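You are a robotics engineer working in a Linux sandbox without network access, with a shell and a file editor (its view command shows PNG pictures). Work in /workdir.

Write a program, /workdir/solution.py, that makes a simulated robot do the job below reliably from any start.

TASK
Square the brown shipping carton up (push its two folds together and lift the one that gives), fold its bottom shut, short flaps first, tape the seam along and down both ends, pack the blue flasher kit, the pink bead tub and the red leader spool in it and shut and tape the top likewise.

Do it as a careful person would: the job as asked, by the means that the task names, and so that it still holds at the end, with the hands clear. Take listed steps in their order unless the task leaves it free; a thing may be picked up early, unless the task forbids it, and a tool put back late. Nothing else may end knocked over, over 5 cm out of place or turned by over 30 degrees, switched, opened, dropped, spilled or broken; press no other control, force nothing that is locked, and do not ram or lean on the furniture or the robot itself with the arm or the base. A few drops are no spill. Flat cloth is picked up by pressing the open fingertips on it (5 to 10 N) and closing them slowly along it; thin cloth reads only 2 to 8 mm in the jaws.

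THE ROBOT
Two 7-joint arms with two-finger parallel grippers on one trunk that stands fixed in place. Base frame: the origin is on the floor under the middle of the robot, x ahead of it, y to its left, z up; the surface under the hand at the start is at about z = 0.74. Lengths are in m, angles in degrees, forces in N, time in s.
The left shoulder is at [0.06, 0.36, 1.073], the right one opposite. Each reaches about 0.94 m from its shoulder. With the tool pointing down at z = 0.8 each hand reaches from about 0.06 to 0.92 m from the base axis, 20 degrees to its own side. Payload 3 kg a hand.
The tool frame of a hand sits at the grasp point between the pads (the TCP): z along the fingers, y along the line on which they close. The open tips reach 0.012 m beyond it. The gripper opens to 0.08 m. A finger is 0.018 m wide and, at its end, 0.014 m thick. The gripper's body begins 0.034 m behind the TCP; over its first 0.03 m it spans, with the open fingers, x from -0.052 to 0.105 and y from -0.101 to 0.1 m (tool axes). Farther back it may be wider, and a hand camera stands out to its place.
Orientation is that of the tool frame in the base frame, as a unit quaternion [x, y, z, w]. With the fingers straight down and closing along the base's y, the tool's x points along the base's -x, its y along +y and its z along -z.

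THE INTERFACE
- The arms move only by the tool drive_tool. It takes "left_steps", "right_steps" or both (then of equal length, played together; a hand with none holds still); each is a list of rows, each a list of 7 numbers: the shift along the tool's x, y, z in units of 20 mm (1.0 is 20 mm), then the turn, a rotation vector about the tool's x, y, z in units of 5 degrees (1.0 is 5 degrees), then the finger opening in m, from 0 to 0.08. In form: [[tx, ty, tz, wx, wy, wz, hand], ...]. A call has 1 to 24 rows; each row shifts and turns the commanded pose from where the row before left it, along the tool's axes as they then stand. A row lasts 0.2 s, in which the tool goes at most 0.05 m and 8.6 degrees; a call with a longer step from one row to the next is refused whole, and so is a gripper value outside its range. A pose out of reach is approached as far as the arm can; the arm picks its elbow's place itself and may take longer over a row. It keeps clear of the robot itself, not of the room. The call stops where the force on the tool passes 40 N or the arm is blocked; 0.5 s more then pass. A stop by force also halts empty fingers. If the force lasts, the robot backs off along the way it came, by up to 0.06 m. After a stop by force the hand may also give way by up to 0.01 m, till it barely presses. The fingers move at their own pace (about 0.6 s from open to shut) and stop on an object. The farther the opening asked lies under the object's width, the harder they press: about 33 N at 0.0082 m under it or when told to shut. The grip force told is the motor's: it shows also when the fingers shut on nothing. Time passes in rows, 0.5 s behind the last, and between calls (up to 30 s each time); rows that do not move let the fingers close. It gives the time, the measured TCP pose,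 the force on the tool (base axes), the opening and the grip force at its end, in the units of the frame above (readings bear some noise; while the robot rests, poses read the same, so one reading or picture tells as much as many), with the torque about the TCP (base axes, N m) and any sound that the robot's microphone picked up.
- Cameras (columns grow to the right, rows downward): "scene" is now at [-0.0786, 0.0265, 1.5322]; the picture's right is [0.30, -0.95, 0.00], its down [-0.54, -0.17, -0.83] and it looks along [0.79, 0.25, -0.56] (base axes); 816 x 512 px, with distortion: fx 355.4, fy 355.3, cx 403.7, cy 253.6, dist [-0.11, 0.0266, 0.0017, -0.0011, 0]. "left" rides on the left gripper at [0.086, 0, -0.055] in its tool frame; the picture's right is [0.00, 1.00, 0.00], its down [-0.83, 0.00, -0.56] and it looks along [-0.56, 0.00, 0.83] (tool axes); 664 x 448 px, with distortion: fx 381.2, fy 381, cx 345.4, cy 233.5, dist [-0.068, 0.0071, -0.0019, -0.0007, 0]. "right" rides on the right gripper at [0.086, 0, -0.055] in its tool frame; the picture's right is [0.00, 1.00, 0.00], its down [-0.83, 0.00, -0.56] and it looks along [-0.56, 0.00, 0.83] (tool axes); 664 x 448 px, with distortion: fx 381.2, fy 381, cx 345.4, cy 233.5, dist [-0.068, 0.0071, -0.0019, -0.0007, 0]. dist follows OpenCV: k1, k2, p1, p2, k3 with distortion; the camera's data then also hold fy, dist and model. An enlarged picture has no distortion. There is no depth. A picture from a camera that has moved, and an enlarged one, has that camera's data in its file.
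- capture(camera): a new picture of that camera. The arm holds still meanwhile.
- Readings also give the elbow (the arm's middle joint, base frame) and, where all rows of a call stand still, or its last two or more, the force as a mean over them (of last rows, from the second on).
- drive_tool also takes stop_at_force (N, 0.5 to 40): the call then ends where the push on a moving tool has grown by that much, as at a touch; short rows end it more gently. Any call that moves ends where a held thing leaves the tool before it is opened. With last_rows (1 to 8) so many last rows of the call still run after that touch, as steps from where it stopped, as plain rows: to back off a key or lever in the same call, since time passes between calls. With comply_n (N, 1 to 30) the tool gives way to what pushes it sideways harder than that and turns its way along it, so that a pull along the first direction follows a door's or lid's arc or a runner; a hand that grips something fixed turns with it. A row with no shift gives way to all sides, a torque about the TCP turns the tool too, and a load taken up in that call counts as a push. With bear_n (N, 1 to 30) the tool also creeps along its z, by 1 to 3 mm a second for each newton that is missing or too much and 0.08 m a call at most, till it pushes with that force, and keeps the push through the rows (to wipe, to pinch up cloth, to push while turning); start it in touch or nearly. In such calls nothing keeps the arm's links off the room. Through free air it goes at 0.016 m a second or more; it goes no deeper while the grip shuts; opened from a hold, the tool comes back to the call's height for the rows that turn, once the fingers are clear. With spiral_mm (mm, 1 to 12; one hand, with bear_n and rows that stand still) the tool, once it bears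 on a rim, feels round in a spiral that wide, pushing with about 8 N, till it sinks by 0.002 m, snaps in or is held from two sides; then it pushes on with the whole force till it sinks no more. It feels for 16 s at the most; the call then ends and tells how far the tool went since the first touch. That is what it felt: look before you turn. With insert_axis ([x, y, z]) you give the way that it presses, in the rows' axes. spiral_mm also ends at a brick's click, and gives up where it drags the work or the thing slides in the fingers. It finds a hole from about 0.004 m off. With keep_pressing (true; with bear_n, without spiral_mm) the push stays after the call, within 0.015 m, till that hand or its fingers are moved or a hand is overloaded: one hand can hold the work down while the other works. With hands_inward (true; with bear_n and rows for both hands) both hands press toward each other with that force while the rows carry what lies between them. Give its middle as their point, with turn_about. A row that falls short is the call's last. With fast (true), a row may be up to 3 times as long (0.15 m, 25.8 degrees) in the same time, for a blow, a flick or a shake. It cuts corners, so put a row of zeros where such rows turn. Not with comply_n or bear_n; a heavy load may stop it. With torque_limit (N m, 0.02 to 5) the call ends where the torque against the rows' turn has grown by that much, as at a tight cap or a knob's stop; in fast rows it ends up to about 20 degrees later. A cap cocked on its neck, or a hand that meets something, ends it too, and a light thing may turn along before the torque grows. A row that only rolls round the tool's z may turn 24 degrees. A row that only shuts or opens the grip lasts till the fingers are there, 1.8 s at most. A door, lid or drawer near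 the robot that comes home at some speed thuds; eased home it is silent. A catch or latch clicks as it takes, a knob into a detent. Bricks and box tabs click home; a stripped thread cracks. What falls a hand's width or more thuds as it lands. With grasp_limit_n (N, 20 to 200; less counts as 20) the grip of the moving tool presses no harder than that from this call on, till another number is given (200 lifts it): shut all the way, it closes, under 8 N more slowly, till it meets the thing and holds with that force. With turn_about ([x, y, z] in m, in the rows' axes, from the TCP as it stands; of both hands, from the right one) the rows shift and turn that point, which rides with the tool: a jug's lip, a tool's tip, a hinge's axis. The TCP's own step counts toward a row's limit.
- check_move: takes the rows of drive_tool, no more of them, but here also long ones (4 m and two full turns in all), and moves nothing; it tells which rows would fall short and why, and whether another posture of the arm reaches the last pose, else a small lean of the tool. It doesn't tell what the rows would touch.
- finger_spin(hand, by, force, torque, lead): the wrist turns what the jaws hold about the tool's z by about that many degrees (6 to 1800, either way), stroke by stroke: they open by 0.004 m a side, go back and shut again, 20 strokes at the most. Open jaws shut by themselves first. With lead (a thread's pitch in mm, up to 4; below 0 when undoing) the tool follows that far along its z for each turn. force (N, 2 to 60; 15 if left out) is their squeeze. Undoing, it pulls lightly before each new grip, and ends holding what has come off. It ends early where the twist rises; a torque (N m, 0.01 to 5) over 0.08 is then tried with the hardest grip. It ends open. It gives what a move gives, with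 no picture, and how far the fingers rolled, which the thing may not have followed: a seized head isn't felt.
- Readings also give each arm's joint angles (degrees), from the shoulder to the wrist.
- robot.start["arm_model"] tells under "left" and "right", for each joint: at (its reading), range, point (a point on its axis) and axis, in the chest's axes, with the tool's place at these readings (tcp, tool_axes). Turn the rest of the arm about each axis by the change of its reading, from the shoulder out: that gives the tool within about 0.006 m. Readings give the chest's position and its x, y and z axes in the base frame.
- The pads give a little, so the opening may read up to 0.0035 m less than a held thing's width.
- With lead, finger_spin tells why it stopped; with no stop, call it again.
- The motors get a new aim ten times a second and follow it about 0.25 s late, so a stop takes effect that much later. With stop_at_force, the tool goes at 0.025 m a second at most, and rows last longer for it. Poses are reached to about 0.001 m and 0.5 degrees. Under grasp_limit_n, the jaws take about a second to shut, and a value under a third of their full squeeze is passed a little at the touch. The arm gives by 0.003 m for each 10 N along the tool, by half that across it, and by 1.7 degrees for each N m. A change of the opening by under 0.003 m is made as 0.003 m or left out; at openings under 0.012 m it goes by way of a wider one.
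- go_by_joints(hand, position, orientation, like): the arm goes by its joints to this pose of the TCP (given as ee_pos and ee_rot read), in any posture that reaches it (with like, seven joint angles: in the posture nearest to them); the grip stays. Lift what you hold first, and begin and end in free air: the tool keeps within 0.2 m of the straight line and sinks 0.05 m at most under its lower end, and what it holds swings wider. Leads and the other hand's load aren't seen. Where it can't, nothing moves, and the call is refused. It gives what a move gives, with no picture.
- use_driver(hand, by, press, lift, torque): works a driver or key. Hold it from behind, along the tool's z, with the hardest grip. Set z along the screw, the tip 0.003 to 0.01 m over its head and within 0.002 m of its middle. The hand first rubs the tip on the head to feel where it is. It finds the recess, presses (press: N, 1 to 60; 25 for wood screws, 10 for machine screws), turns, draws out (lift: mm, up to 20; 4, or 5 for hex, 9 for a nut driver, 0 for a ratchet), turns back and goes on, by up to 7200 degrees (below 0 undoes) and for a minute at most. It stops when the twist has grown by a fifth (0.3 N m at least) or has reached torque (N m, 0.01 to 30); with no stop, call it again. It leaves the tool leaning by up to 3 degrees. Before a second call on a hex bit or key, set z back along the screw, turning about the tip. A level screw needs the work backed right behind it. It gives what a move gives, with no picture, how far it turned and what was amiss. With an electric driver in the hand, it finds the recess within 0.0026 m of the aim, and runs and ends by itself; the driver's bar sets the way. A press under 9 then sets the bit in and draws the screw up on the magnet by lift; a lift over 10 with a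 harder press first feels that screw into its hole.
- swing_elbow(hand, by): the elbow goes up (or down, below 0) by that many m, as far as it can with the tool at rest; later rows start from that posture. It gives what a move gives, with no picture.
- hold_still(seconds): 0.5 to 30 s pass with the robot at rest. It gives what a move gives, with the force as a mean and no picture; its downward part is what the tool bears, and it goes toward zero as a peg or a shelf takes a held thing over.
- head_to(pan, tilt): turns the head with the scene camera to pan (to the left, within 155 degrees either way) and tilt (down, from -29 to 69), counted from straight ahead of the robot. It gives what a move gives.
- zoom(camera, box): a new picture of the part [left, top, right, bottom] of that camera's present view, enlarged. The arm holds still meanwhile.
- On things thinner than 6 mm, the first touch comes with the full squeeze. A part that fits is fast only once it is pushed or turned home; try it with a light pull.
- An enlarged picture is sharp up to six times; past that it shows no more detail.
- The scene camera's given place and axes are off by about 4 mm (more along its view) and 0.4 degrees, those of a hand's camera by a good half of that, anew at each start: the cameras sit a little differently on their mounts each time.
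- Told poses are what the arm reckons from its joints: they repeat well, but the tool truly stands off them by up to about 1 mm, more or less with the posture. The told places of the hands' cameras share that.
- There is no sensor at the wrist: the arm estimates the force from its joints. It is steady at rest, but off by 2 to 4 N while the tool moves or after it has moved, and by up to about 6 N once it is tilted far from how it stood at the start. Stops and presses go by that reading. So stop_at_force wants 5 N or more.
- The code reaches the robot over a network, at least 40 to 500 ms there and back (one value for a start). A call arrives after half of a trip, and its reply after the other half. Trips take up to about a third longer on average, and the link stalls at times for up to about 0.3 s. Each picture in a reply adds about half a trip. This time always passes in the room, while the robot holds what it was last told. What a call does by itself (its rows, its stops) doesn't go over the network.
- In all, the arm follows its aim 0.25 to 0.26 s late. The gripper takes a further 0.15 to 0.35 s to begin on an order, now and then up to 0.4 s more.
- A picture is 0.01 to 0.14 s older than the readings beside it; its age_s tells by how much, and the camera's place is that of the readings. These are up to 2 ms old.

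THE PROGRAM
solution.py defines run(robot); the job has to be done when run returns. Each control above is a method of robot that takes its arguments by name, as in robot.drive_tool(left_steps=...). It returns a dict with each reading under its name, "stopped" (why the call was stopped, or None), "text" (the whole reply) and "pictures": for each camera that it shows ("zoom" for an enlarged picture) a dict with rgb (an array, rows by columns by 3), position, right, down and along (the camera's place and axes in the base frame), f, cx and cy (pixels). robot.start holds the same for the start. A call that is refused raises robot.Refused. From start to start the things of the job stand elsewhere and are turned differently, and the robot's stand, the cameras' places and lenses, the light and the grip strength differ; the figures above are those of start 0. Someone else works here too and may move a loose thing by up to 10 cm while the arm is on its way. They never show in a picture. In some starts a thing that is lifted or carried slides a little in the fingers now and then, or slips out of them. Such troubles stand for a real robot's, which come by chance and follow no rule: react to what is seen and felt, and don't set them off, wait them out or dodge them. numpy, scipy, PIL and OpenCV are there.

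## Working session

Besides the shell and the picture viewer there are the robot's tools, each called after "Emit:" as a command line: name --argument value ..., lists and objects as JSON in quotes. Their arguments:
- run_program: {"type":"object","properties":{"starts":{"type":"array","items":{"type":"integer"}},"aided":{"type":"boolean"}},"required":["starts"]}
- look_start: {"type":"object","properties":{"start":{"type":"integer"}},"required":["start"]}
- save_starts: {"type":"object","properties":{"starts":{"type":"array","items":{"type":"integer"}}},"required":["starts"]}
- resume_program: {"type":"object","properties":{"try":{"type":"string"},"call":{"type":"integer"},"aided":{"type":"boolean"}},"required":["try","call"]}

Start 0 reads:
t: 0.0
left_ee_pos: [0.5837, 0.2488, 1.0069]
left_ee_rot: [0.0, 1.0, 0.0, 0.0]
left_force: [0.0, 0.0, 0.0]
left_torque: [0.0, 0.0, 0.0]
left_gripper_width: 0.08
left_grip_force: 0.0
left_joint angles: [6.8, 2.2, 5.3, 125.9, -0.3, 51.9, 12.2]
left_elbow: [0.1529, 0.341, 1.3861]
right_ee_pos: [0.5669, -0.1815, 1.047]
right_ee_rot: [-0.001, 1.0, 0.0, 0.0]
right_force: [0.0, 0.0, 0.0]
right_torque: [0.0, 0.0, 0.0]
right_gripper_width: 0.08
right_grip_force: 0.1
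right_joint angles: [15.4, -0.3, 4.0, 122.6, 0.0, 57.7, 19.3]
right_elbow: [0.136, -0.333, 1.3889]
chest position: [-0.0, -0.0, 1.0731]
chest axes: [[1.0, 0.0004, 0.0], [-0.0004, 1.0, 0.0], [0.0, 0.0, 1.0]]
head pan, tilt: [17.2, 34.3]
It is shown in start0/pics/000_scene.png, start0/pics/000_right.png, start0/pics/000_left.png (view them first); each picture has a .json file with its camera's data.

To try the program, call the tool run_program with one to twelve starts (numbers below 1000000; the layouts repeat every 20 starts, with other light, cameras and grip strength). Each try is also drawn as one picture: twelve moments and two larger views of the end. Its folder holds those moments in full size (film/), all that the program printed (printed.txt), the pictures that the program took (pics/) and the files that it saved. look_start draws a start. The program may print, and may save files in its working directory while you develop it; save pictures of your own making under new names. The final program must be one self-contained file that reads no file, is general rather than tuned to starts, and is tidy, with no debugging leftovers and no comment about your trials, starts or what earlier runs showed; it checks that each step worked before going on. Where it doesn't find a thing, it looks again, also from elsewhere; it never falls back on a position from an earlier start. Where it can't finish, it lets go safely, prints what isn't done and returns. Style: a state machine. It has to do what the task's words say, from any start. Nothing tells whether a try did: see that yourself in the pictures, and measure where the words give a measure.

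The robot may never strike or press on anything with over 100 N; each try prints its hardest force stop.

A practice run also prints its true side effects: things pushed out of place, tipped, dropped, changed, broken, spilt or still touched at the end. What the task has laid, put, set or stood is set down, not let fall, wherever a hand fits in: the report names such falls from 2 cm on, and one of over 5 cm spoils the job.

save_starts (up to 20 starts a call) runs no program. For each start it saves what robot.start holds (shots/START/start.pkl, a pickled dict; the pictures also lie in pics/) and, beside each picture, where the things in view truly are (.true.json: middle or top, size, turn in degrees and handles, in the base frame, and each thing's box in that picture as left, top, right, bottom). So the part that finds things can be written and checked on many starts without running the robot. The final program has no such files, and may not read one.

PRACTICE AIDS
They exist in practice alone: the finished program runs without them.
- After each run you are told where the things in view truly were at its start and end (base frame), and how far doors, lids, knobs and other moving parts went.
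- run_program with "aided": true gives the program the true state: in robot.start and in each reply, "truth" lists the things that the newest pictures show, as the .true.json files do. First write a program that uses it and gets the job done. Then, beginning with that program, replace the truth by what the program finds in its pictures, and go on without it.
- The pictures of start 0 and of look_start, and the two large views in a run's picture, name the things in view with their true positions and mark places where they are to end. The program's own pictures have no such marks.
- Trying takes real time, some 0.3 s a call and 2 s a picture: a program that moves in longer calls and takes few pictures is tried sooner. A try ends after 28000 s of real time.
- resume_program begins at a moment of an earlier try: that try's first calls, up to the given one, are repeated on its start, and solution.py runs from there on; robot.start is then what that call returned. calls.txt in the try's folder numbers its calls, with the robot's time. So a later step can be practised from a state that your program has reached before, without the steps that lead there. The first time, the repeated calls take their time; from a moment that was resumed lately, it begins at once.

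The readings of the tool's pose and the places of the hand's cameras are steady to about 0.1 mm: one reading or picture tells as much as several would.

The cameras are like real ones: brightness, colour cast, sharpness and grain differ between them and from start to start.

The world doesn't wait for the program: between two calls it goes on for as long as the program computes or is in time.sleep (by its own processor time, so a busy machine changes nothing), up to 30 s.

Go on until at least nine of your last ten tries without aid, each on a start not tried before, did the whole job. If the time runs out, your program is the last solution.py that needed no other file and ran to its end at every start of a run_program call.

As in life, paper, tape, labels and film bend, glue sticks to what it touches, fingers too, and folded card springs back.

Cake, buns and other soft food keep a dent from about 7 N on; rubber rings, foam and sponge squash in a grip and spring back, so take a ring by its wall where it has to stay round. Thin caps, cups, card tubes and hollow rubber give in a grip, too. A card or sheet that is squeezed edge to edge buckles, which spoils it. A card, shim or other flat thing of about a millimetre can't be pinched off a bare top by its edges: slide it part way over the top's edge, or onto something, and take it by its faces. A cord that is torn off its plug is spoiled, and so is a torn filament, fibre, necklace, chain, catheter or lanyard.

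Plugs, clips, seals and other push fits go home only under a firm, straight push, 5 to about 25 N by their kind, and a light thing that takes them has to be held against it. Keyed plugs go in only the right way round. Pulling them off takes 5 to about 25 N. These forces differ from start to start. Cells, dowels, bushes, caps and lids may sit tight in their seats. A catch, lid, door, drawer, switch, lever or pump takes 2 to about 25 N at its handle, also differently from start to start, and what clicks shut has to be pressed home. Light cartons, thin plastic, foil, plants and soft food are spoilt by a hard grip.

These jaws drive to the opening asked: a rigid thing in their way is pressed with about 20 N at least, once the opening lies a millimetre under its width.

```bash
cd /workdir; ls -laR . | head -50; cat start0/pics/*.json; nproc; free -g; python3 -V
```

```text
.:
total 16
drwxr-xr-x  4 agent agent 4096 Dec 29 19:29 .
drwxr-xr-x 22 root  root  4096 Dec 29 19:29 ..
drwxr-xr-x  2 agent agent 4096 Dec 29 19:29 pics
drwxr-xr-x  3 agent agent 4096 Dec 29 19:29 start0

./pics:
total 8
drwxr-xr-x 2 agent agent 4096 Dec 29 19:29 .
drwxr-xr-x 4 agent agent 4096 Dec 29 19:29 ..

./start0:
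total 12
drwxr-xr-x 3 agent agent 4096 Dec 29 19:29 .
drwxr-xr-x 4 agent agent 4096 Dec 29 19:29 ..
drwxr-xr-x 2 agent agent 4096 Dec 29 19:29 pics

./start0/pics:
total 1452
drwxr-xr-x 2 agent agent   4096 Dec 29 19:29 .
drwxr-xr-x 3 agent agent   4096 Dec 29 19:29 ..
-rw-r--r-- 1 agent agent    273 Jan  1  1970 000_left.json
-rw-r--r-- 1 agent agent 422114 Jan  1  1970 000_left.png
-rw-r--r-- 1 agent agent    275 Jan  1  1970 000_right.json
-rw-r--r-- 1 agent agent 377595 Jan  1  1970 000_right.png
-rw-r--r-- 1 agent agent    276 Jan  1  1970 000_scene.json
-rw-r--r-- 1 agent agent 658244 Jan  1  1970 000_scene.png
{"position": [0.498, 0.2479, 1.0606], "right": [0.0009, 1.0, 0.0007], "down": [0.8263, -0.0012, 0.5633], "along": [0.5633, 0.0001, -0.8263], "f": 381.2, "cx": 345.4, "cy": 233.5, "fy": 381.0, "dist": [-0.068, 0.0071, -0.0019, -0.0007, 0], "model": "radial", "age_s": 0.096}{"position": [0.4805, -0.1822, 1.1017], "right": [-0.0004, 1.0, 0.0001], "down": [0.8264, 0.0002, 0.5631], "along": [0.5631, 0.0003, -0.8264], "f": 381.2, "cx": 345.4, "cy": 233.5, "fy": 381.0, "dist": [-0.068, 0.0071, -0.0019, -0.0007, 0], "model": "radial", "age_s": 0.097}{"position": [-0.0786, 0.0265, 1.5322], "right": [0.2969, -0.9549, 0.0], "down": [-0.5385, -0.1674, -0.8259], "along": [0.7886, 0.2452, -0.5639], "f": 355.4, "cx": 403.7, "cy": 253.6, "fy": 355.3, "dist": [-0.11, 0.0266, 0.0017, -0.0011, 0], "model": "radial", "age_s": 0.089}2
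               total        used        free      shared  buff/cache   available
Mem:               3           0           3           0           0           3
Swap:              0           0           0
Python 3.13.15
```

View /workdir/start0/pics/000_scene.png

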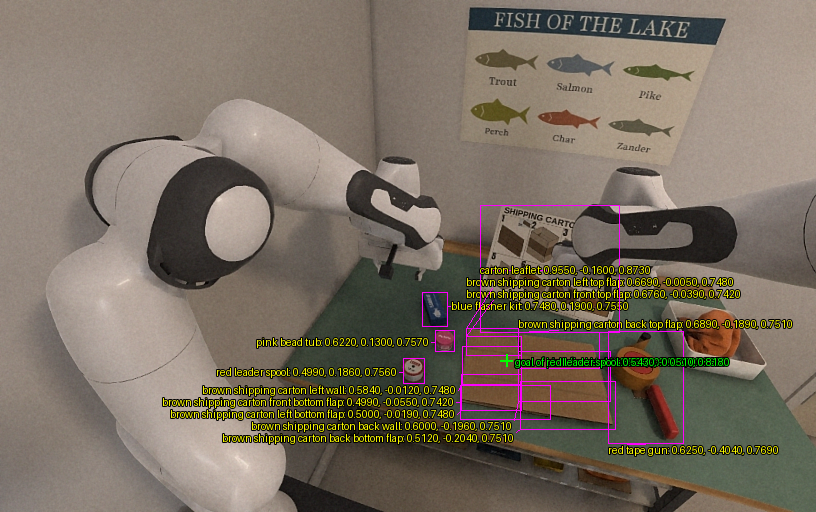

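View /workdir/start0/pics/000_left.png

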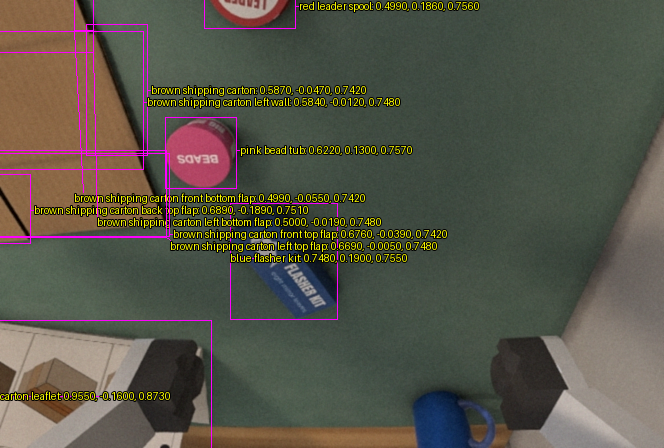

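View /workdir/start0/pics/000_right.png

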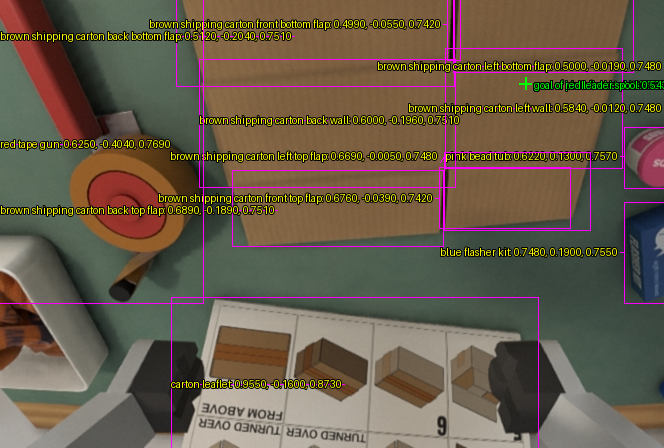

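Emit:
save_starts --starts '[0,1,2,3,4,5,6,7,8,9,10,11,12,13,14,15,16,17,18,19]'

```text
shots/0: start.pkl, pics/000_scene.true.json, pics/000_right.true.json, pics/000_left.true.json
shots/1: start.pkl, pics/000_scene.true.json, pics/000_right.true.json, pics/000_left.true.json
shots/2: start.pkl, pics/000_scene.true.json, pics/000_right.true.json, pics/000_left.true.json
shots/3: start.pkl, pics/000_scene.true.json, pics/000_right.true.json, pics/000_left.true.json
shots/4: start.pkl, pics/000_scene.true.json, pics/000_right.true.json, pics/000_left.true.json
shots/5: start.pkl, pics/000_scene.true.json, pics/000_right.true.json, pics/000_left.true.json
shots/6: start.pkl, pics/000_scene.true.json, pics/000_right.true.json, pics/000_left.true.json
shots/7: start.pkl, pics/000_scene.true.json, pics/000_right.true.json, pics/000_left.true.json
shots/8: start.pkl, pics/000_scene.true.json, pics/000_right.true.json, pics/000_left.true.json
shots/9: start.pkl, pics/000_scene.true.json, pics/000_right.true.json, pics/000_left.true.json
shots/10: start.pkl, pics/000_scene.true.json, pics/000_right.true.json, pics/000_left.true.json
shots/11: start.pkl, pics/000_scene.true.json, pics/000_right.true.json, pics/000_left.true.json
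shots/12: start.pkl, pics/000_scene.true.json, pics/000_right.true.json, pics/000_left.true.json
shots/13: start.pkl, pics/000_scene.true.json, pics/000_right.true.json, pics/000_left.true.json
shots/14: start.pkl, pics/000_scene.true.json, pics/000_right.true.json, pics/000_left.true.json
shots/15: start.pkl, pics/000_scene.true.json, pics/000_right.true.json, pics/000_left.true.json
shots/16: start.pkl, pics/000_scene.true.json, pics/000_right.true.json, pics/000_left.true.json
shots/17: start.pkl, pics/000_scene.true.json, pics/000_right.true.json, pics/000_left.true.json
shots/18: start.pkl, pics/000_scene.true.json, pics/000_right.true.json, pics/000_left.true.json
shots/19: start.pkl, pics/000_scene.true.json, pics/000_right.true.json, pics/000_left.true.json
```

```bash
cd /workdir; ls -R shots | head -30; cat shots/0/pics/*scene*.true.json; pip list 2>/dev/null
```

```text
shots:
0
1
10
11
12
13
14
15
16
17
18
19
2
3
4
5
6
7
8
9

shots/0:
pics
start.pkl

shots/0/pics:
000_left.json
000_left.png
000_left.true.json
{"time_s": 0.0, "things": [{"name": "brown shipping carton", "centre": [0.587, -0.047, 0.742], "size": [0.22, 0.101, 0.004], "yaw": -85.0, "tilt": 0, "foot_top_z": [0.74, 0.743]}, {"name": "blue flasher kit", "centre": [0.748, 0.19, 0.755], "size": [0.12, 0.05, 0.03], "yaw": 27.0, "tilt": 0, "foot_top_z": [0.74, 0.77], "box": [422, 292, 447, 326]}, {"name": "brown shipping carton inside", "top": [0.543, -0.051, 0.818], "size": [0.208, 0.138], "yaw": -85.0}, {"name": "pink bead tub", "centre": [0.622, 0.13, 0.757], "size": [0.052, 0.052, 0.034], "yaw": -90.0, "tilt": 0, "foot_top_z": [0.74, 0.774], "box": [435, 330, 454, 351]}, {"name": "red leader spool", "centre": [0.499, 0.186, 0.756], "size": [0.056, 0.056, 0.032], "yaw": -101.0, "tilt": 0, "foot_top_z":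 [0.74, 0.772], "box": [403, 358, 424, 383]}, {"name": "brown shipping carton back wall", "centre": [0.6, -0.196, 0.751], "moves": "turns", "axis": [-1.0, -0.09, 0.0], "pivot": [0.61, -0.306, 0.749], "now": 178.0, "shut_open": [90.0, 0.0], "box": [518, 351, 610, 401]}, {"name": "brown shipping carton back bottom flap", "centre": [0.512, -0.204, 0.751], "handles": [[0.485, -0.242, 0.751]], "moves": "turns", "axis": [0.09, -1.0, 0.0], "pivot": [0.55, -0.201, 0.751], "now": 0.0, "shut_open": [90.0, 0.0], "box": [520, 381, 615, 429]}, {"name": "brown shipping carton back top flap", "centre": [0.689, -0.189, 0.751], "handles": [[0.718, -0.186, 0.751]], "moves": "turns", "axis": [-0.09, 1.0, 0.0], "pivot": [0.651, -0.192, 0.751], "now": 0.0, "shut_open": [90.0, 0.0], "box": [518, 332, 599, 368]}, {"name": "brown shipping carton front bottom flap", "centre": [0.499, -0.055, 0.742], "handles": [[0.466, -0.022, 0.742]], "moves": "turns", "axis": [-0.09, 1.0, 0.0], "pivot": [0.537, -0.051, 0.742], "now": 0.0, "shut_open": [90.0, 0.0], "box": [460, 385, 550, 419]}, {"name": "brown shipping carton left wall", "centre": [0.584, -0.012, 0.748], "moves": "turns", "axis": [-1.0, -0.09, 0.0], "pivot": [0.591, -0.087, 0.749], "now": 2.0, "shut_open": [90.0, 0.0], "box": [462, 346, 521, 384]}, {"name": "brown shipping carton left bottom flap", "centre": [0.5, -0.019, 0.748], "handles": [[0.472, -0.046, 0.749]], "moves": "turns", "axis": [0.09, -1.0, 0.03], "pivot": [0.538, -0.016, 0.748], "now": 0.0, "shut_open": [90.0, 0.0], "box": [461, 374, 521, 410]}, {"name": "brown shipping carton front top flap", "centre": [0.676, -0.039, 0.742], "handles": [[0.706, -0.037, 0.742]], "moves": "turns", "axis": [0.09, -1.0, 0.0], "pivot": [0.638, -0.043, 0.742], "now": 0.0, "shut_open": [90.0, 0.0], "box":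 [466, 336, 521, 355]}, {"name": "brown shipping carton left top flap", "centre": [0.669, -0.005, 0.748], "handles": [[0.699, -0.002, 0.748]], "moves": "turns", "axis": [-0.09, 1.0, -0.03], "pivot": [0.631, -0.008, 0.748], "now": 0.0, "shut_open": [90.0, 0.0], "box": [466, 328, 518, 355]}, {"name": "red tape gun", "centre": [0.625, -0.404, 0.769], "size": [0.307, 0.125, 0.058], "yaw": 8.0, "tilt": 0, "foot_top_z": [0.74, 0.798], "handles": [[0.534, -0.434, 0.769]], "box": [608, 331, 683, 443]}, {"name": "carton leaflet", "centre": [0.955, -0.16, 0.873], "size": [0.42, 0.193, 0.265], "yaw": -99.0, "tilt": 0, "foot_top_z": [0.74, 1.005], "box": [480, 205, 619, 332]}]}
```

```bash
cd /workdir; python3 -c "
import pickle,json
s=pickle.load(open('shots/0/start.pkl','rb'))
for k,v in s.items():
    if k=='pictures':
        for c,p in v.items(): print(c,{a:(b if a!='rgb' else b.shape) for a,b in p.items()})
    else: print(k,repr(v))
"
python3 - <<'E'
import json
for i in range(20):
    t=json.load(open(f'/workdir/shots/{i}/pics/000_scene.true.json'))
    print('---',i)
    for th in t['things']:
        if 'moves' in th: continue
        print('  ',th['name'],th.get('centre',th.get('top')),th['size'],th['yaw'],th.get('handles',''))
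E
```

```text
stopped None
text 't: 0.0\nleft_ee_pos: [0.5837, 0.2488, 1.0069]\nleft_ee_rot: [0.0, 1.0, 0.0, 0.0]\nleft_force: [0.0, 0.0, 0.0]\nleft_torque: [0.0, 0.0, 0.0]\nleft_gripper_width: 0.08\nleft_grip_force: 0.0\nleft_joint angles: [6.8, 2.2, 5.3, 125.9, -0.3, 51.9, 12.2]\nleft_elbow: [0.1529, 0.341, 1.3861]\nright_ee_pos: [0.5669, -0.1815, 1.047]\nright_ee_rot: [-0.001, 1.0, 0.0, 0.0]\nright_force: [0.0, 0.0, 0.0]\nright_torque: [0.0, 0.0, 0.0]\nright_gripper_width: 0.08\nright_grip_force: 0.1\nright_joint angles: [15.4, -0.3, 4.0, 122.6, 0.0, 57.7, 19.3]\nright_elbow: [0.136, -0.333, 1.3889]\nchest position: [-0.0, -0.0, 1.0731]\nchest axes: [[1.0, 0.0004, 0.0], [-0.0004, 1.0, 0.0], [0.0, 0.0, 1.0]]\nhead pan, tilt: [17.2, 34.3]'
t 0.0
left_ee_pos [0.5837, 0.2488, 1.0069]
left_ee_rot [0.0, 1.0, 0.0, 0.0]
left_force [0.0, 0.0, 0.0]
left_torque [0.0, 0.0, 0.0]
left_gripper_width 0.08
left_grip_force 0.0
left_joint angles [6.8, 2.2, 5.3, 125.9, -0.3, 51.9, 12.2]
left_elbow [0.1529, 0.341, 1.3861]
right_ee_pos [0.5669, -0.1815, 1.047]
right_ee_rot [-0.001, 1.0, 0.0, 0.0]
right_force [0.0, 0.0, 0.0]
right_torque [0.0, 0.0, 0.0]
right_gripper_width 0.08
right_grip_force 0.1
right_joint angles [15.4, -0.3, 4.0, 122.6, 0.0, 57.7, 19.3]
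right_elbow [0.136, -0.333, 1.3889]
chest position [-0.0, -0.0, 1.0731]
chest axes [[1.0, 0.0004, 0.0], [-0.0004, 1.0, 0.0], [0.0, 0.0, 1.0]]
head pan, tilt [17.2, 34.3]
scene {'position': array([-0.0786,  0.0265,  1.5322]), 'right': array([ 0.2969, -0.9549,  0.    ]), 'down': array([-0.5385, -0.1674, -0.8259]), 'along': array([ 0.7886,  0.2452, -0.5639]), 'f': 355.4, 'cx': 403.7, 'cy': 253.6, 'fy': 355.3, 'dist': array([-0.11  ,  0.0266,  0.0017, -0.0011,  0.    ]), 'model': 'radial', 'age_s': 0.089, 'rgb': (512, 816, 3)}
right {'position': array([ 0.4805, -0.1822,  1.1017]), 'right': array([-4.e-04,  1.e+00,  1.e-04]), 'down': array([8.264e-01, 2.000e-04, 5.631e-01]), 'along': array([ 5.631e-01,  3.000e-04, -8.264e-01]), 'f': 381.2, 'cx': 345.4, 'cy': 233.5, 'fy': 381.0, 'dist': array([-0.068 ,  0.0071, -0.0019, -0.0007,  0.    ]), 'model': 'radial', 'age_s': 0.097, 'rgb': (448, 664, 3)}
left {'position': array([0.498 , 0.2479, 1.0606]), 'right': array([9.e-04, 1.e+00, 7.e-04]), 'down': array([ 0.8263, -0.0012,  0.5633]), 'along': array([ 5.633e-01,  1.000e-04, -8.263e-01]), 'f': 381.2, 'cx': 345.4, 'cy': 233.5, 'fy': 381.0, 'dist': array([-0.068 ,  0.0071, -0.0019, -0.0007,  0.    ]), 'model': 'radial', 'age_s': 0.096, 'rgb': (448, 664, 3)}
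arm_model {'left': {'at': [6.76, 2.2, 5.27, 125.88, -0.25, 51.92, 12.2], 'range': [[-164.0, 164.0], [-99.0, 99.0], [-164.0, 164.0], [6.0, 174.0], [-164.0, 164.0], [-33.0, 179.0], [-209.0, 119.0]], 'point': [[0.06, 0.36, 0.0], [0.06, 0.36, 0.0], [0.072, 0.3586, 0.3158], [0.1526, 0.3414, 0.3126], [0.498, 0.2672, 0.1408], [0.498, 0.2672, 0.1408], [0.584, 0.2486, 0.0338]], 'axis': [[0.0, 0.0, -1.0], [0.1177, 0.993, 0.0], [-0.038, 0.0045, -0.9993], [0.2083, 0.9781, -0.0035], [-0.7696, 0.1662, 0.6166], [0.211, 0.9775, -0.0001], [-0.0003, 0.0001, 1.0]], 'slides': [False, False, False, False, False, False, False], 'tcp': [0.584, 0.2486, -0.0662], 'tool_axes': [[-1.0, -0.0003, -0.0003], [-0.0003, 1.0, -0.0001], [0.0003, -0.0001, -1.0]]}, 'right': {'at': [15.36, -0.34, 4.03, 122.64, -0.01, 57.7, 19.28], 'range': [[-164.0, 164.0], [-99.0, 99.0], [-164.0, 164.0], [6.0, 174.0], [-164.0, 164.0], [-33.0, 179.0], [-209.0, 119.0]], 'point': [[0.06, -0.36, 0.0], [0.06, -0.36, 0.0], [0.0582, -0.3605, 0.316], [0.136, -0.3331, 0.3165], [0.4838, -0.2108, 0.181], [0.4838, -0.2108, 0.181], [0.5668, -0.1816, 0.074]], 'axis': [[0.0, 0.0, 1.0], [-0.2648, 0.9643, 0.0], [-0.0057, -0.0016, 1.0], [-0.3319, 0.9433, -0.0004], [0.7974, 0.2803, -0.5344], [-0.332, 0.9433, -0.0006], [0.0002, -0.0006, -1.0]], 'slides': [False, False, False, False, False, False, False], 'tcp': [0.5669, -0.1817, -0.026], 'tool_axes': [[-1.0, -0.0019, -0.0002], [-0.0019, 1.0, -0.0006], [0.0002, -0.0006, -1.0]]}}
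--- 0
   brown shipping carton [0.587, -0.047, 0.742] [0.22, 0.101, 0.004] -85.0 
   blue flasher kit [0.748, 0.19, 0.755] [0.12, 0.05, 0.03] 27.0 
   brown shipping carton inside [0.543, -0.051, 0.818] [0.208, 0.138] -85.0 
   pink bead tub [0.622, 0.13, 0.757] [0.052, 0.052, 0.034] -90.0 
   red leader spool [0.499, 0.186, 0.756] [0.056, 0.056, 0.032] -101.0 
   red tape gun [0.625, -0.404, 0.769] [0.307, 0.125, 0.058] 8.0 [[0.534, -0.434, 0.769]]
   carton leaflet [0.955, -0.16, 0.873] [0.42, 0.193, 0.265] -99.0 
--- 1
   blue flasher kit [0.636, 0.156, 0.755] [0.12, 0.05, 0.03] -96.0 
   brown shipping carton inside [0.401, -0.044, 0.818] [0.208, 0.138] -98.0 
   pink bead tub [0.511, 0.186, 0.757] [0.052, 0.052, 0.034] -106.0 
   red leader spool [0.403, 0.175, 0.756] [0.056, 0.056, 0.032] -90.0 
   red tape gun [0.54, -0.391, 0.769] [0.307, 0.125, 0.058] 10.0 [[0.451, -0.425, 0.769]]
   carton leaflet [0.861, -0.101, 0.873] [0.42, 0.193, 0.265] -100.0 
   mug [0.92, 0.4, 0.787] [0.116, 0.078, 0.095] 130.0 [[0.885, 0.441, 0.795]]
--- 2
   brown shipping carton [0.551, 0.004, 0.742] [0.22, 0.101, 0.004] -111.0 
   blue flasher kit [0.703, 0.173, 0.755] [0.12, 0.05, 0.03] 100.0 
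   brown shipping carton inside [0.509, 0.02, 0.818] [0.208, 0.138] -111.0 
   pink bead tub [0.57, 0.24, 0.757] [0.052, 0.052, 0.034] -69.0 
   red leader spool [0.484, 0.23, 0.756] [0.056, 0.056, 0.032] -95.0 
   red tape gun [0.57, -0.35, 0.769] [0.307, 0.125, 0.058] 7.0 [[0.479, -0.379, 0.769]]
   carton leaflet [0.89, 0.04, 0.873] [0.42, 0.193, 0.265] -83.0 
--- 3
   brown shipping carton [0.589, 0.0, 0.742] [0.22, 0.101, 0.004] -96.0 
   blue flasher kit [0.747, 0.252, 0.755] [0.12, 0.05, 0.03] 48.0 
   brown shipping carton inside [0.545, 0.005, 0.818] [0.208, 0.138] -96.0 
   pink bead tub [0.622, 0.22, 0.757] [0.052, 0.052, 0.034] -107.0 
   red leader spool [0.539, 0.186, 0.756] [0.056, 0.056, 0.032] -90.0 
   red tape gun [0.593, -0.379, 0.769] [0.307, 0.125, 0.058] 5.0 [[0.501, -0.404, 0.769]]
--- 4
   brown shipping carton [0.562, -0.054, 0.742] [0.22, 0.101, 0.004] -78.0 
   blue flasher kit [0.695, 0.237, 0.755] [0.12, 0.05, 0.03] 104.0 
   brown shipping carton inside [0.518, -0.064, 0.818] [0.208, 0.138] -78.0 
   pink bead tub [0.572, 0.16, 0.757] [0.052, 0.052, 0.034] -53.0 
   red leader spool [0.474, 0.116, 0.756] [0.056, 0.056, 0.032] -86.0 
   red tape gun [0.576, -0.41, 0.769] [0.307, 0.125, 0.058] 23.0 [[0.497, -0.463, 0.769]]
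   carton leaflet [0.884, -0.062, 0.873] [0.42, 0.193, 0.265] -87.0 
--- 5
   brown shipping carton [0.52, 0.004, 0.742] [0.22, 0.101, 0.004] -93.0 
   blue flasher kit [0.695, 0.195, 0.755] [0.12, 0.05, 0.03] 153.0 
   brown shipping carton inside [0.475, 0.007, 0.818] [0.208, 0.138] -93.0 
   pink bead tub [0.58, 0.211, 0.757] [0.052, 0.052, 0.034] -99.0 
   red leader spool [0.451, 0.188, 0.756] [0.056, 0.056, 0.032] -83.0 
   red tape gun [0.575, -0.359, 0.769] [0.307, 0.125, 0.058] 4.0 [[0.483, -0.383, 0.769]]
   carton leaflet [0.868, -0.16, 0.873] [0.42, 0.193, 0.265] -85.0 
--- 6
   brown shipping carton [0.565, -0.046, 0.742] [0.22, 0.101, 0.004] -83.0 
   blue flasher kit [0.658, 0.241, 0.755] [0.12, 0.05, 0.03] -80.0 
   brown shipping carton inside [0.521, -0.052, 0.818] [0.208, 0.138] -83.0 
   pink bead tub [0.589, 0.123, 0.757] [0.052, 0.052, 0.034] -71.0 
   red leader spool [0.471, 0.183, 0.756] [0.056, 0.056, 0.032] -94.0 
   carton leaflet [0.887, -0.024, 0.873] [0.42, 0.193, 0.265] -102.0 
   red tape gun [0.567, -0.396, 0.769] [0.307, 0.125, 0.058] 11.0 [[0.479, -0.431, 0.769]]
--- 7
   brown shipping carton [0.567, 0.052, 0.742] [0.22, 0.101, 0.004] -97.0 
   blue flasher kit [0.745, 0.254, 0.755] [0.12, 0.05, 0.03] 178.0 
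   brown shipping carton inside [0.522, 0.058, 0.818] [0.208, 0.138] -97.0 
   pink bead tub [0.63, 0.285, 0.757] [0.052, 0.052, 0.034] -80.0 
   red leader spool [0.513, 0.234, 0.756] [0.056, 0.056, 0.032] -96.0 
   red tape gun [0.624, -0.322, 0.769] [0.307, 0.125, 0.058] 11.0 [[0.536, -0.357, 0.769]]
   carton leaflet [0.968, -0.011, 0.873] [0.42, 0.193, 0.265] -79.0 
--- 8
   brown shipping carton [0.42, 0.05, 0.742] [0.22, 0.101, 0.004] -95.0 
   blue flasher kit [0.568, 0.291, 0.755] [0.12, 0.05, 0.03] -91.0 
   brown shipping carton inside [0.376, 0.054, 0.818] [0.208, 0.138] -95.0 
   pink bead tub [0.459, 0.244, 0.757] [0.052, 0.052, 0.034] -108.0 
   red leader spool [0.376, 0.239, 0.756] [0.056, 0.056, 0.032] -86.0 
   carton leaflet [0.809, 0.098, 0.873] [0.42, 0.193, 0.265] -100.0 
   red tape gun [0.491, -0.337, 0.769] [0.307, 0.125, 0.058] 6.0 [[0.4, -0.363, 0.769]]
--- 9
   brown shipping carton [0.438, -0.003, 0.742] [0.22, 0.101, 0.004] -94.0 
   blue flasher kit [0.59, 0.212, 0.755] [0.12, 0.05, 0.03] -160.0 
   brown shipping carton inside [0.393, 0.0, 0.818] [0.208, 0.138] -94.0 
   pink bead tub [0.455, 0.214, 0.757] [0.052, 0.052, 0.034] -91.0 
   red leader spool [0.362, 0.245, 0.756] [0.056, 0.056, 0.032] -86.0 
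   red tape gun [0.48, -0.342, 0.769] [0.307, 0.125, 0.058] 13.0 [[0.393, -0.379, 0.769]]
   carton leaflet [0.814, -0.107, 0.873] [0.42, 0.193, 0.265] -105.0 
--- 10
   brown shipping carton [0.496, 0.081, 0.742] [0.22, 0.101, 0.004] -86.0 
   blue flasher kit [0.703, 0.218, 0.755] [0.12, 0.05, 0.03] 94.0 
   brown shipping carton inside [0.452, 0.078, 0.818] [0.208, 0.138] -86.0 
   pink bead tub [0.561, 0.292, 0.757] [0.052, 0.052, 0.034] -95.0 
   red leader spool [0.469, 0.279, 0.756] [0.056, 0.056, 0.032] -113.0 
   red tape gun [0.529, -0.315, 0.769] [0.307, 0.125, 0.058] 7.0 [[0.438, -0.344, 0.769]]
   carton leaflet [0.874, -0.09, 0.873] [0.42, 0.193, 0.265] -74.0 
--- 11
   brown shipping carton [0.469, 0.034, 0.742] [0.22, 0.101, 0.004] -97.0 
   blue flasher kit [0.59, 0.238, 0.755] [0.12, 0.05, 0.03] -15.0 
   brown shipping carton inside [0.425, 0.039, 0.818] [0.208, 0.138] -97.0 
   pink bead tub [0.484, 0.228, 0.757] [0.052, 0.052, 0.034] -90.0 
   red leader spool [0.348, 0.222, 0.756] [0.056, 0.056, 0.032] -109.0 
   carton leaflet [0.787, -0.136, 0.873] [0.42, 0.193, 0.265] -79.0 
   red tape gun [0.467, -0.339, 0.769] [0.307, 0.125, 0.058] 3.0 [[0.374, -0.361, 0.769]]
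--- 12
   brown shipping carton [0.491, -0.054, 0.742] [0.22, 0.101, 0.004] -77.0 
   blue flasher kit [0.632, 0.138, 0.755] [0.12, 0.05, 0.03] -178.0 
   brown shipping carton inside [0.448, -0.065, 0.818] [0.208, 0.138] -77.0 
   pink bead tub [0.503, 0.194, 0.757] [0.052, 0.052, 0.034] -90.0 
   red leader spool [0.404, 0.161, 0.756] [0.056, 0.056, 0.032] -105.0 
   carton leaflet [0.827, -0.12, 0.873] [0.42, 0.193, 0.265] -91.0 
   red tape gun [0.546, -0.404, 0.769] [0.307, 0.125, 0.058] 7.0 [[0.455, -0.432, 0.769]]
--- 13
   brown shipping carton [0.42, -0.005, 0.742] [0.22, 0.101, 0.004] -90.0 
   blue flasher kit [0.562, 0.195, 0.755] [0.12, 0.05, 0.03] 97.0 
   brown shipping carton inside [0.375, -0.005, 0.818] [0.208, 0.138] -90.0 
   pink bead tub [0.475, 0.21, 0.757] [0.052, 0.052, 0.034] -90.0 
   red leader spool [0.38, 0.205, 0.756] [0.056, 0.056, 0.032] -90.0 
   carton leaflet [0.8, -0.08, 0.873] [0.42, 0.193, 0.265] -90.0 
   red tape gun [0.46, -0.39, 0.769] [0.307, 0.125, 0.058] 10.0 [[0.371, -0.423, 0.769]]
--- 14
   brown shipping carton [0.457, -0.049, 0.742] [0.22, 0.101, 0.004] -97.0 
   blue flasher kit [0.652, 0.145, 0.755] [0.12, 0.05, 0.03] -49.0 
   brown shipping carton inside [0.413, -0.044, 0.818] [0.208, 0.138] -97.0 
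   pink bead tub [0.501, 0.139, 0.757] [0.052, 0.052, 0.034] -93.0 
   red leader spool [0.399, 0.188, 0.756] [0.056, 0.056, 0.032] -104.0 
   red tape gun [0.517, -0.425, 0.769] [0.307, 0.125, 0.058] 16.0 [[0.432, -0.467, 0.769]]
   carton leaflet [0.821, -0.164, 0.873] [0.42, 0.193, 0.265] -90.0 
--- 15
   blue flasher kit [0.646, 0.173, 0.755] [0.12, 0.05, 0.03] -111.0 
   brown shipping carton inside [0.479, -0.038, 0.818] [0.208, 0.138] -93.0 
   pink bead tub [0.552, 0.199, 0.757] [0.052, 0.052, 0.034] -81.0 
   red leader spool [0.389, 0.128, 0.756] [0.056, 0.056, 0.032] -87.0 
   red tape gun [0.488, -0.431, 0.769] [0.307, 0.125, 0.058] 6.0 [[0.397, -0.459, 0.769]]
   mug [0.92, 0.4, 0.787] [0.116, 0.078, 0.095] 130.0 [[0.885, 0.441, 0.795]]
--- 16
   brown shipping carton [0.445, 0.055, 0.742] [0.22, 0.101, 0.004] -76.0 
   blue flasher kit [0.642, 0.318, 0.755] [0.12, 0.05, 0.03] -54.0 
   brown shipping carton inside [0.402, 0.044, 0.818] [0.208, 0.138] -76.0 
   pink bead tub [0.511, 0.255, 0.757] [0.052, 0.052, 0.034] -74.0 
   red leader spool [0.413, 0.232, 0.756] [0.056, 0.056, 0.032] -108.0 
   red tape gun [0.506, -0.297, 0.769] [0.307, 0.125, 0.058] 20.0 [[0.424, -0.344, 0.769]]
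   carton leaflet [0.866, 0.013, 0.873] [0.42, 0.193, 0.265] -74.0 
--- 17
   brown shipping carton [0.396, 0.057, 0.742] [0.22, 0.101, 0.004] -85.0 
   blue flasher kit [0.603, 0.257, 0.755] [0.12, 0.05, 0.03] 66.0 
   brown shipping carton inside [0.351, 0.053, 0.818] [0.208, 0.138] -85.0 
   pink bead tub [0.501, 0.282, 0.757] [0.052, 0.052, 0.034] -123.0 
   red leader spool [0.378, 0.29, 0.756] [0.056, 0.056, 0.032] -84.0 
   carton leaflet [0.833, -0.017, 0.873] [0.42, 0.193, 0.265] -74.0 
   red tape gun [0.491, -0.3, 0.769] [0.307, 0.125, 0.058] 18.0 [[0.407, -0.346, 0.769]]
--- 18
   brown shipping carton [0.574, -0.055, 0.742] [0.22, 0.101, 0.004] -93.0 
   blue flasher kit [0.713, 0.132, 0.755] [0.12, 0.05, 0.03] -114.0 
   brown shipping carton inside [0.529, -0.053, 0.818] [0.208, 0.138] -93.0 
   pink bead tub [0.615, 0.137, 0.757] [0.052, 0.052, 0.034] -87.0 
   red leader spool [0.495, 0.177, 0.756] [0.056, 0.056, 0.032] -108.0 
   red tape gun [0.584, -0.41, 0.769] [0.307, 0.125, 0.058] 2.0 [[0.492, -0.43, 0.769]]
--- 19
   brown shipping carton [0.419, 0.05, 0.742] [0.22, 0.101, 0.004] -81.0 
   blue flasher kit [0.595, 0.342, 0.755] [0.12, 0.05, 0.03] -140.0 
   brown shipping carton inside [0.375, 0.043, 0.818] [0.208, 0.138] -81.0 
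   pink bead tub [0.466, 0.269, 0.757] [0.052, 0.052, 0.034] -101.0 
   red leader spool [0.375, 0.261, 0.756] [0.056, 0.056, 0.032] -111.0 
   carton leaflet [0.774, 0.043, 0.873] [0.42, 0.193, 0.265] -86.0 
```

```bash
cd /workdir; python3 - <<'E'
import pickle, numpy as np, cv2
ims=[pickle.load(open(f'shots/{i}/start.pkl','rb'))['pictures']['scene']['rgb'] for i in range(20)]
for k in range(0,20,6):
    g=ims[k:k+6]
    while len(g)<6: g.append(np.zeros_like(ims[0]))
    g=[cv2.resize(a,(816,512)) for a in g]
    m=np.vstack([np.hstack(g[j:j+2]) for j in (0,2,4)])
    cv2.imwrite(f'pics/ov{k}.jpg',m[:,:,::-1])
E
python3 -c "import cv2,scipy,numpy;print(cv2.__version__,scipy.__version__,numpy.__version__)"; python3 -c "import mujoco" ; python3 -c "import matplotlib"
```

```text
4.12.0 1.16.1 2.3.5Traceback (most recent call last):
  File "<string>", line 1, in <module>
    import matplotlib
ModuleNotFoundError: No module named 'matplotlib'
```

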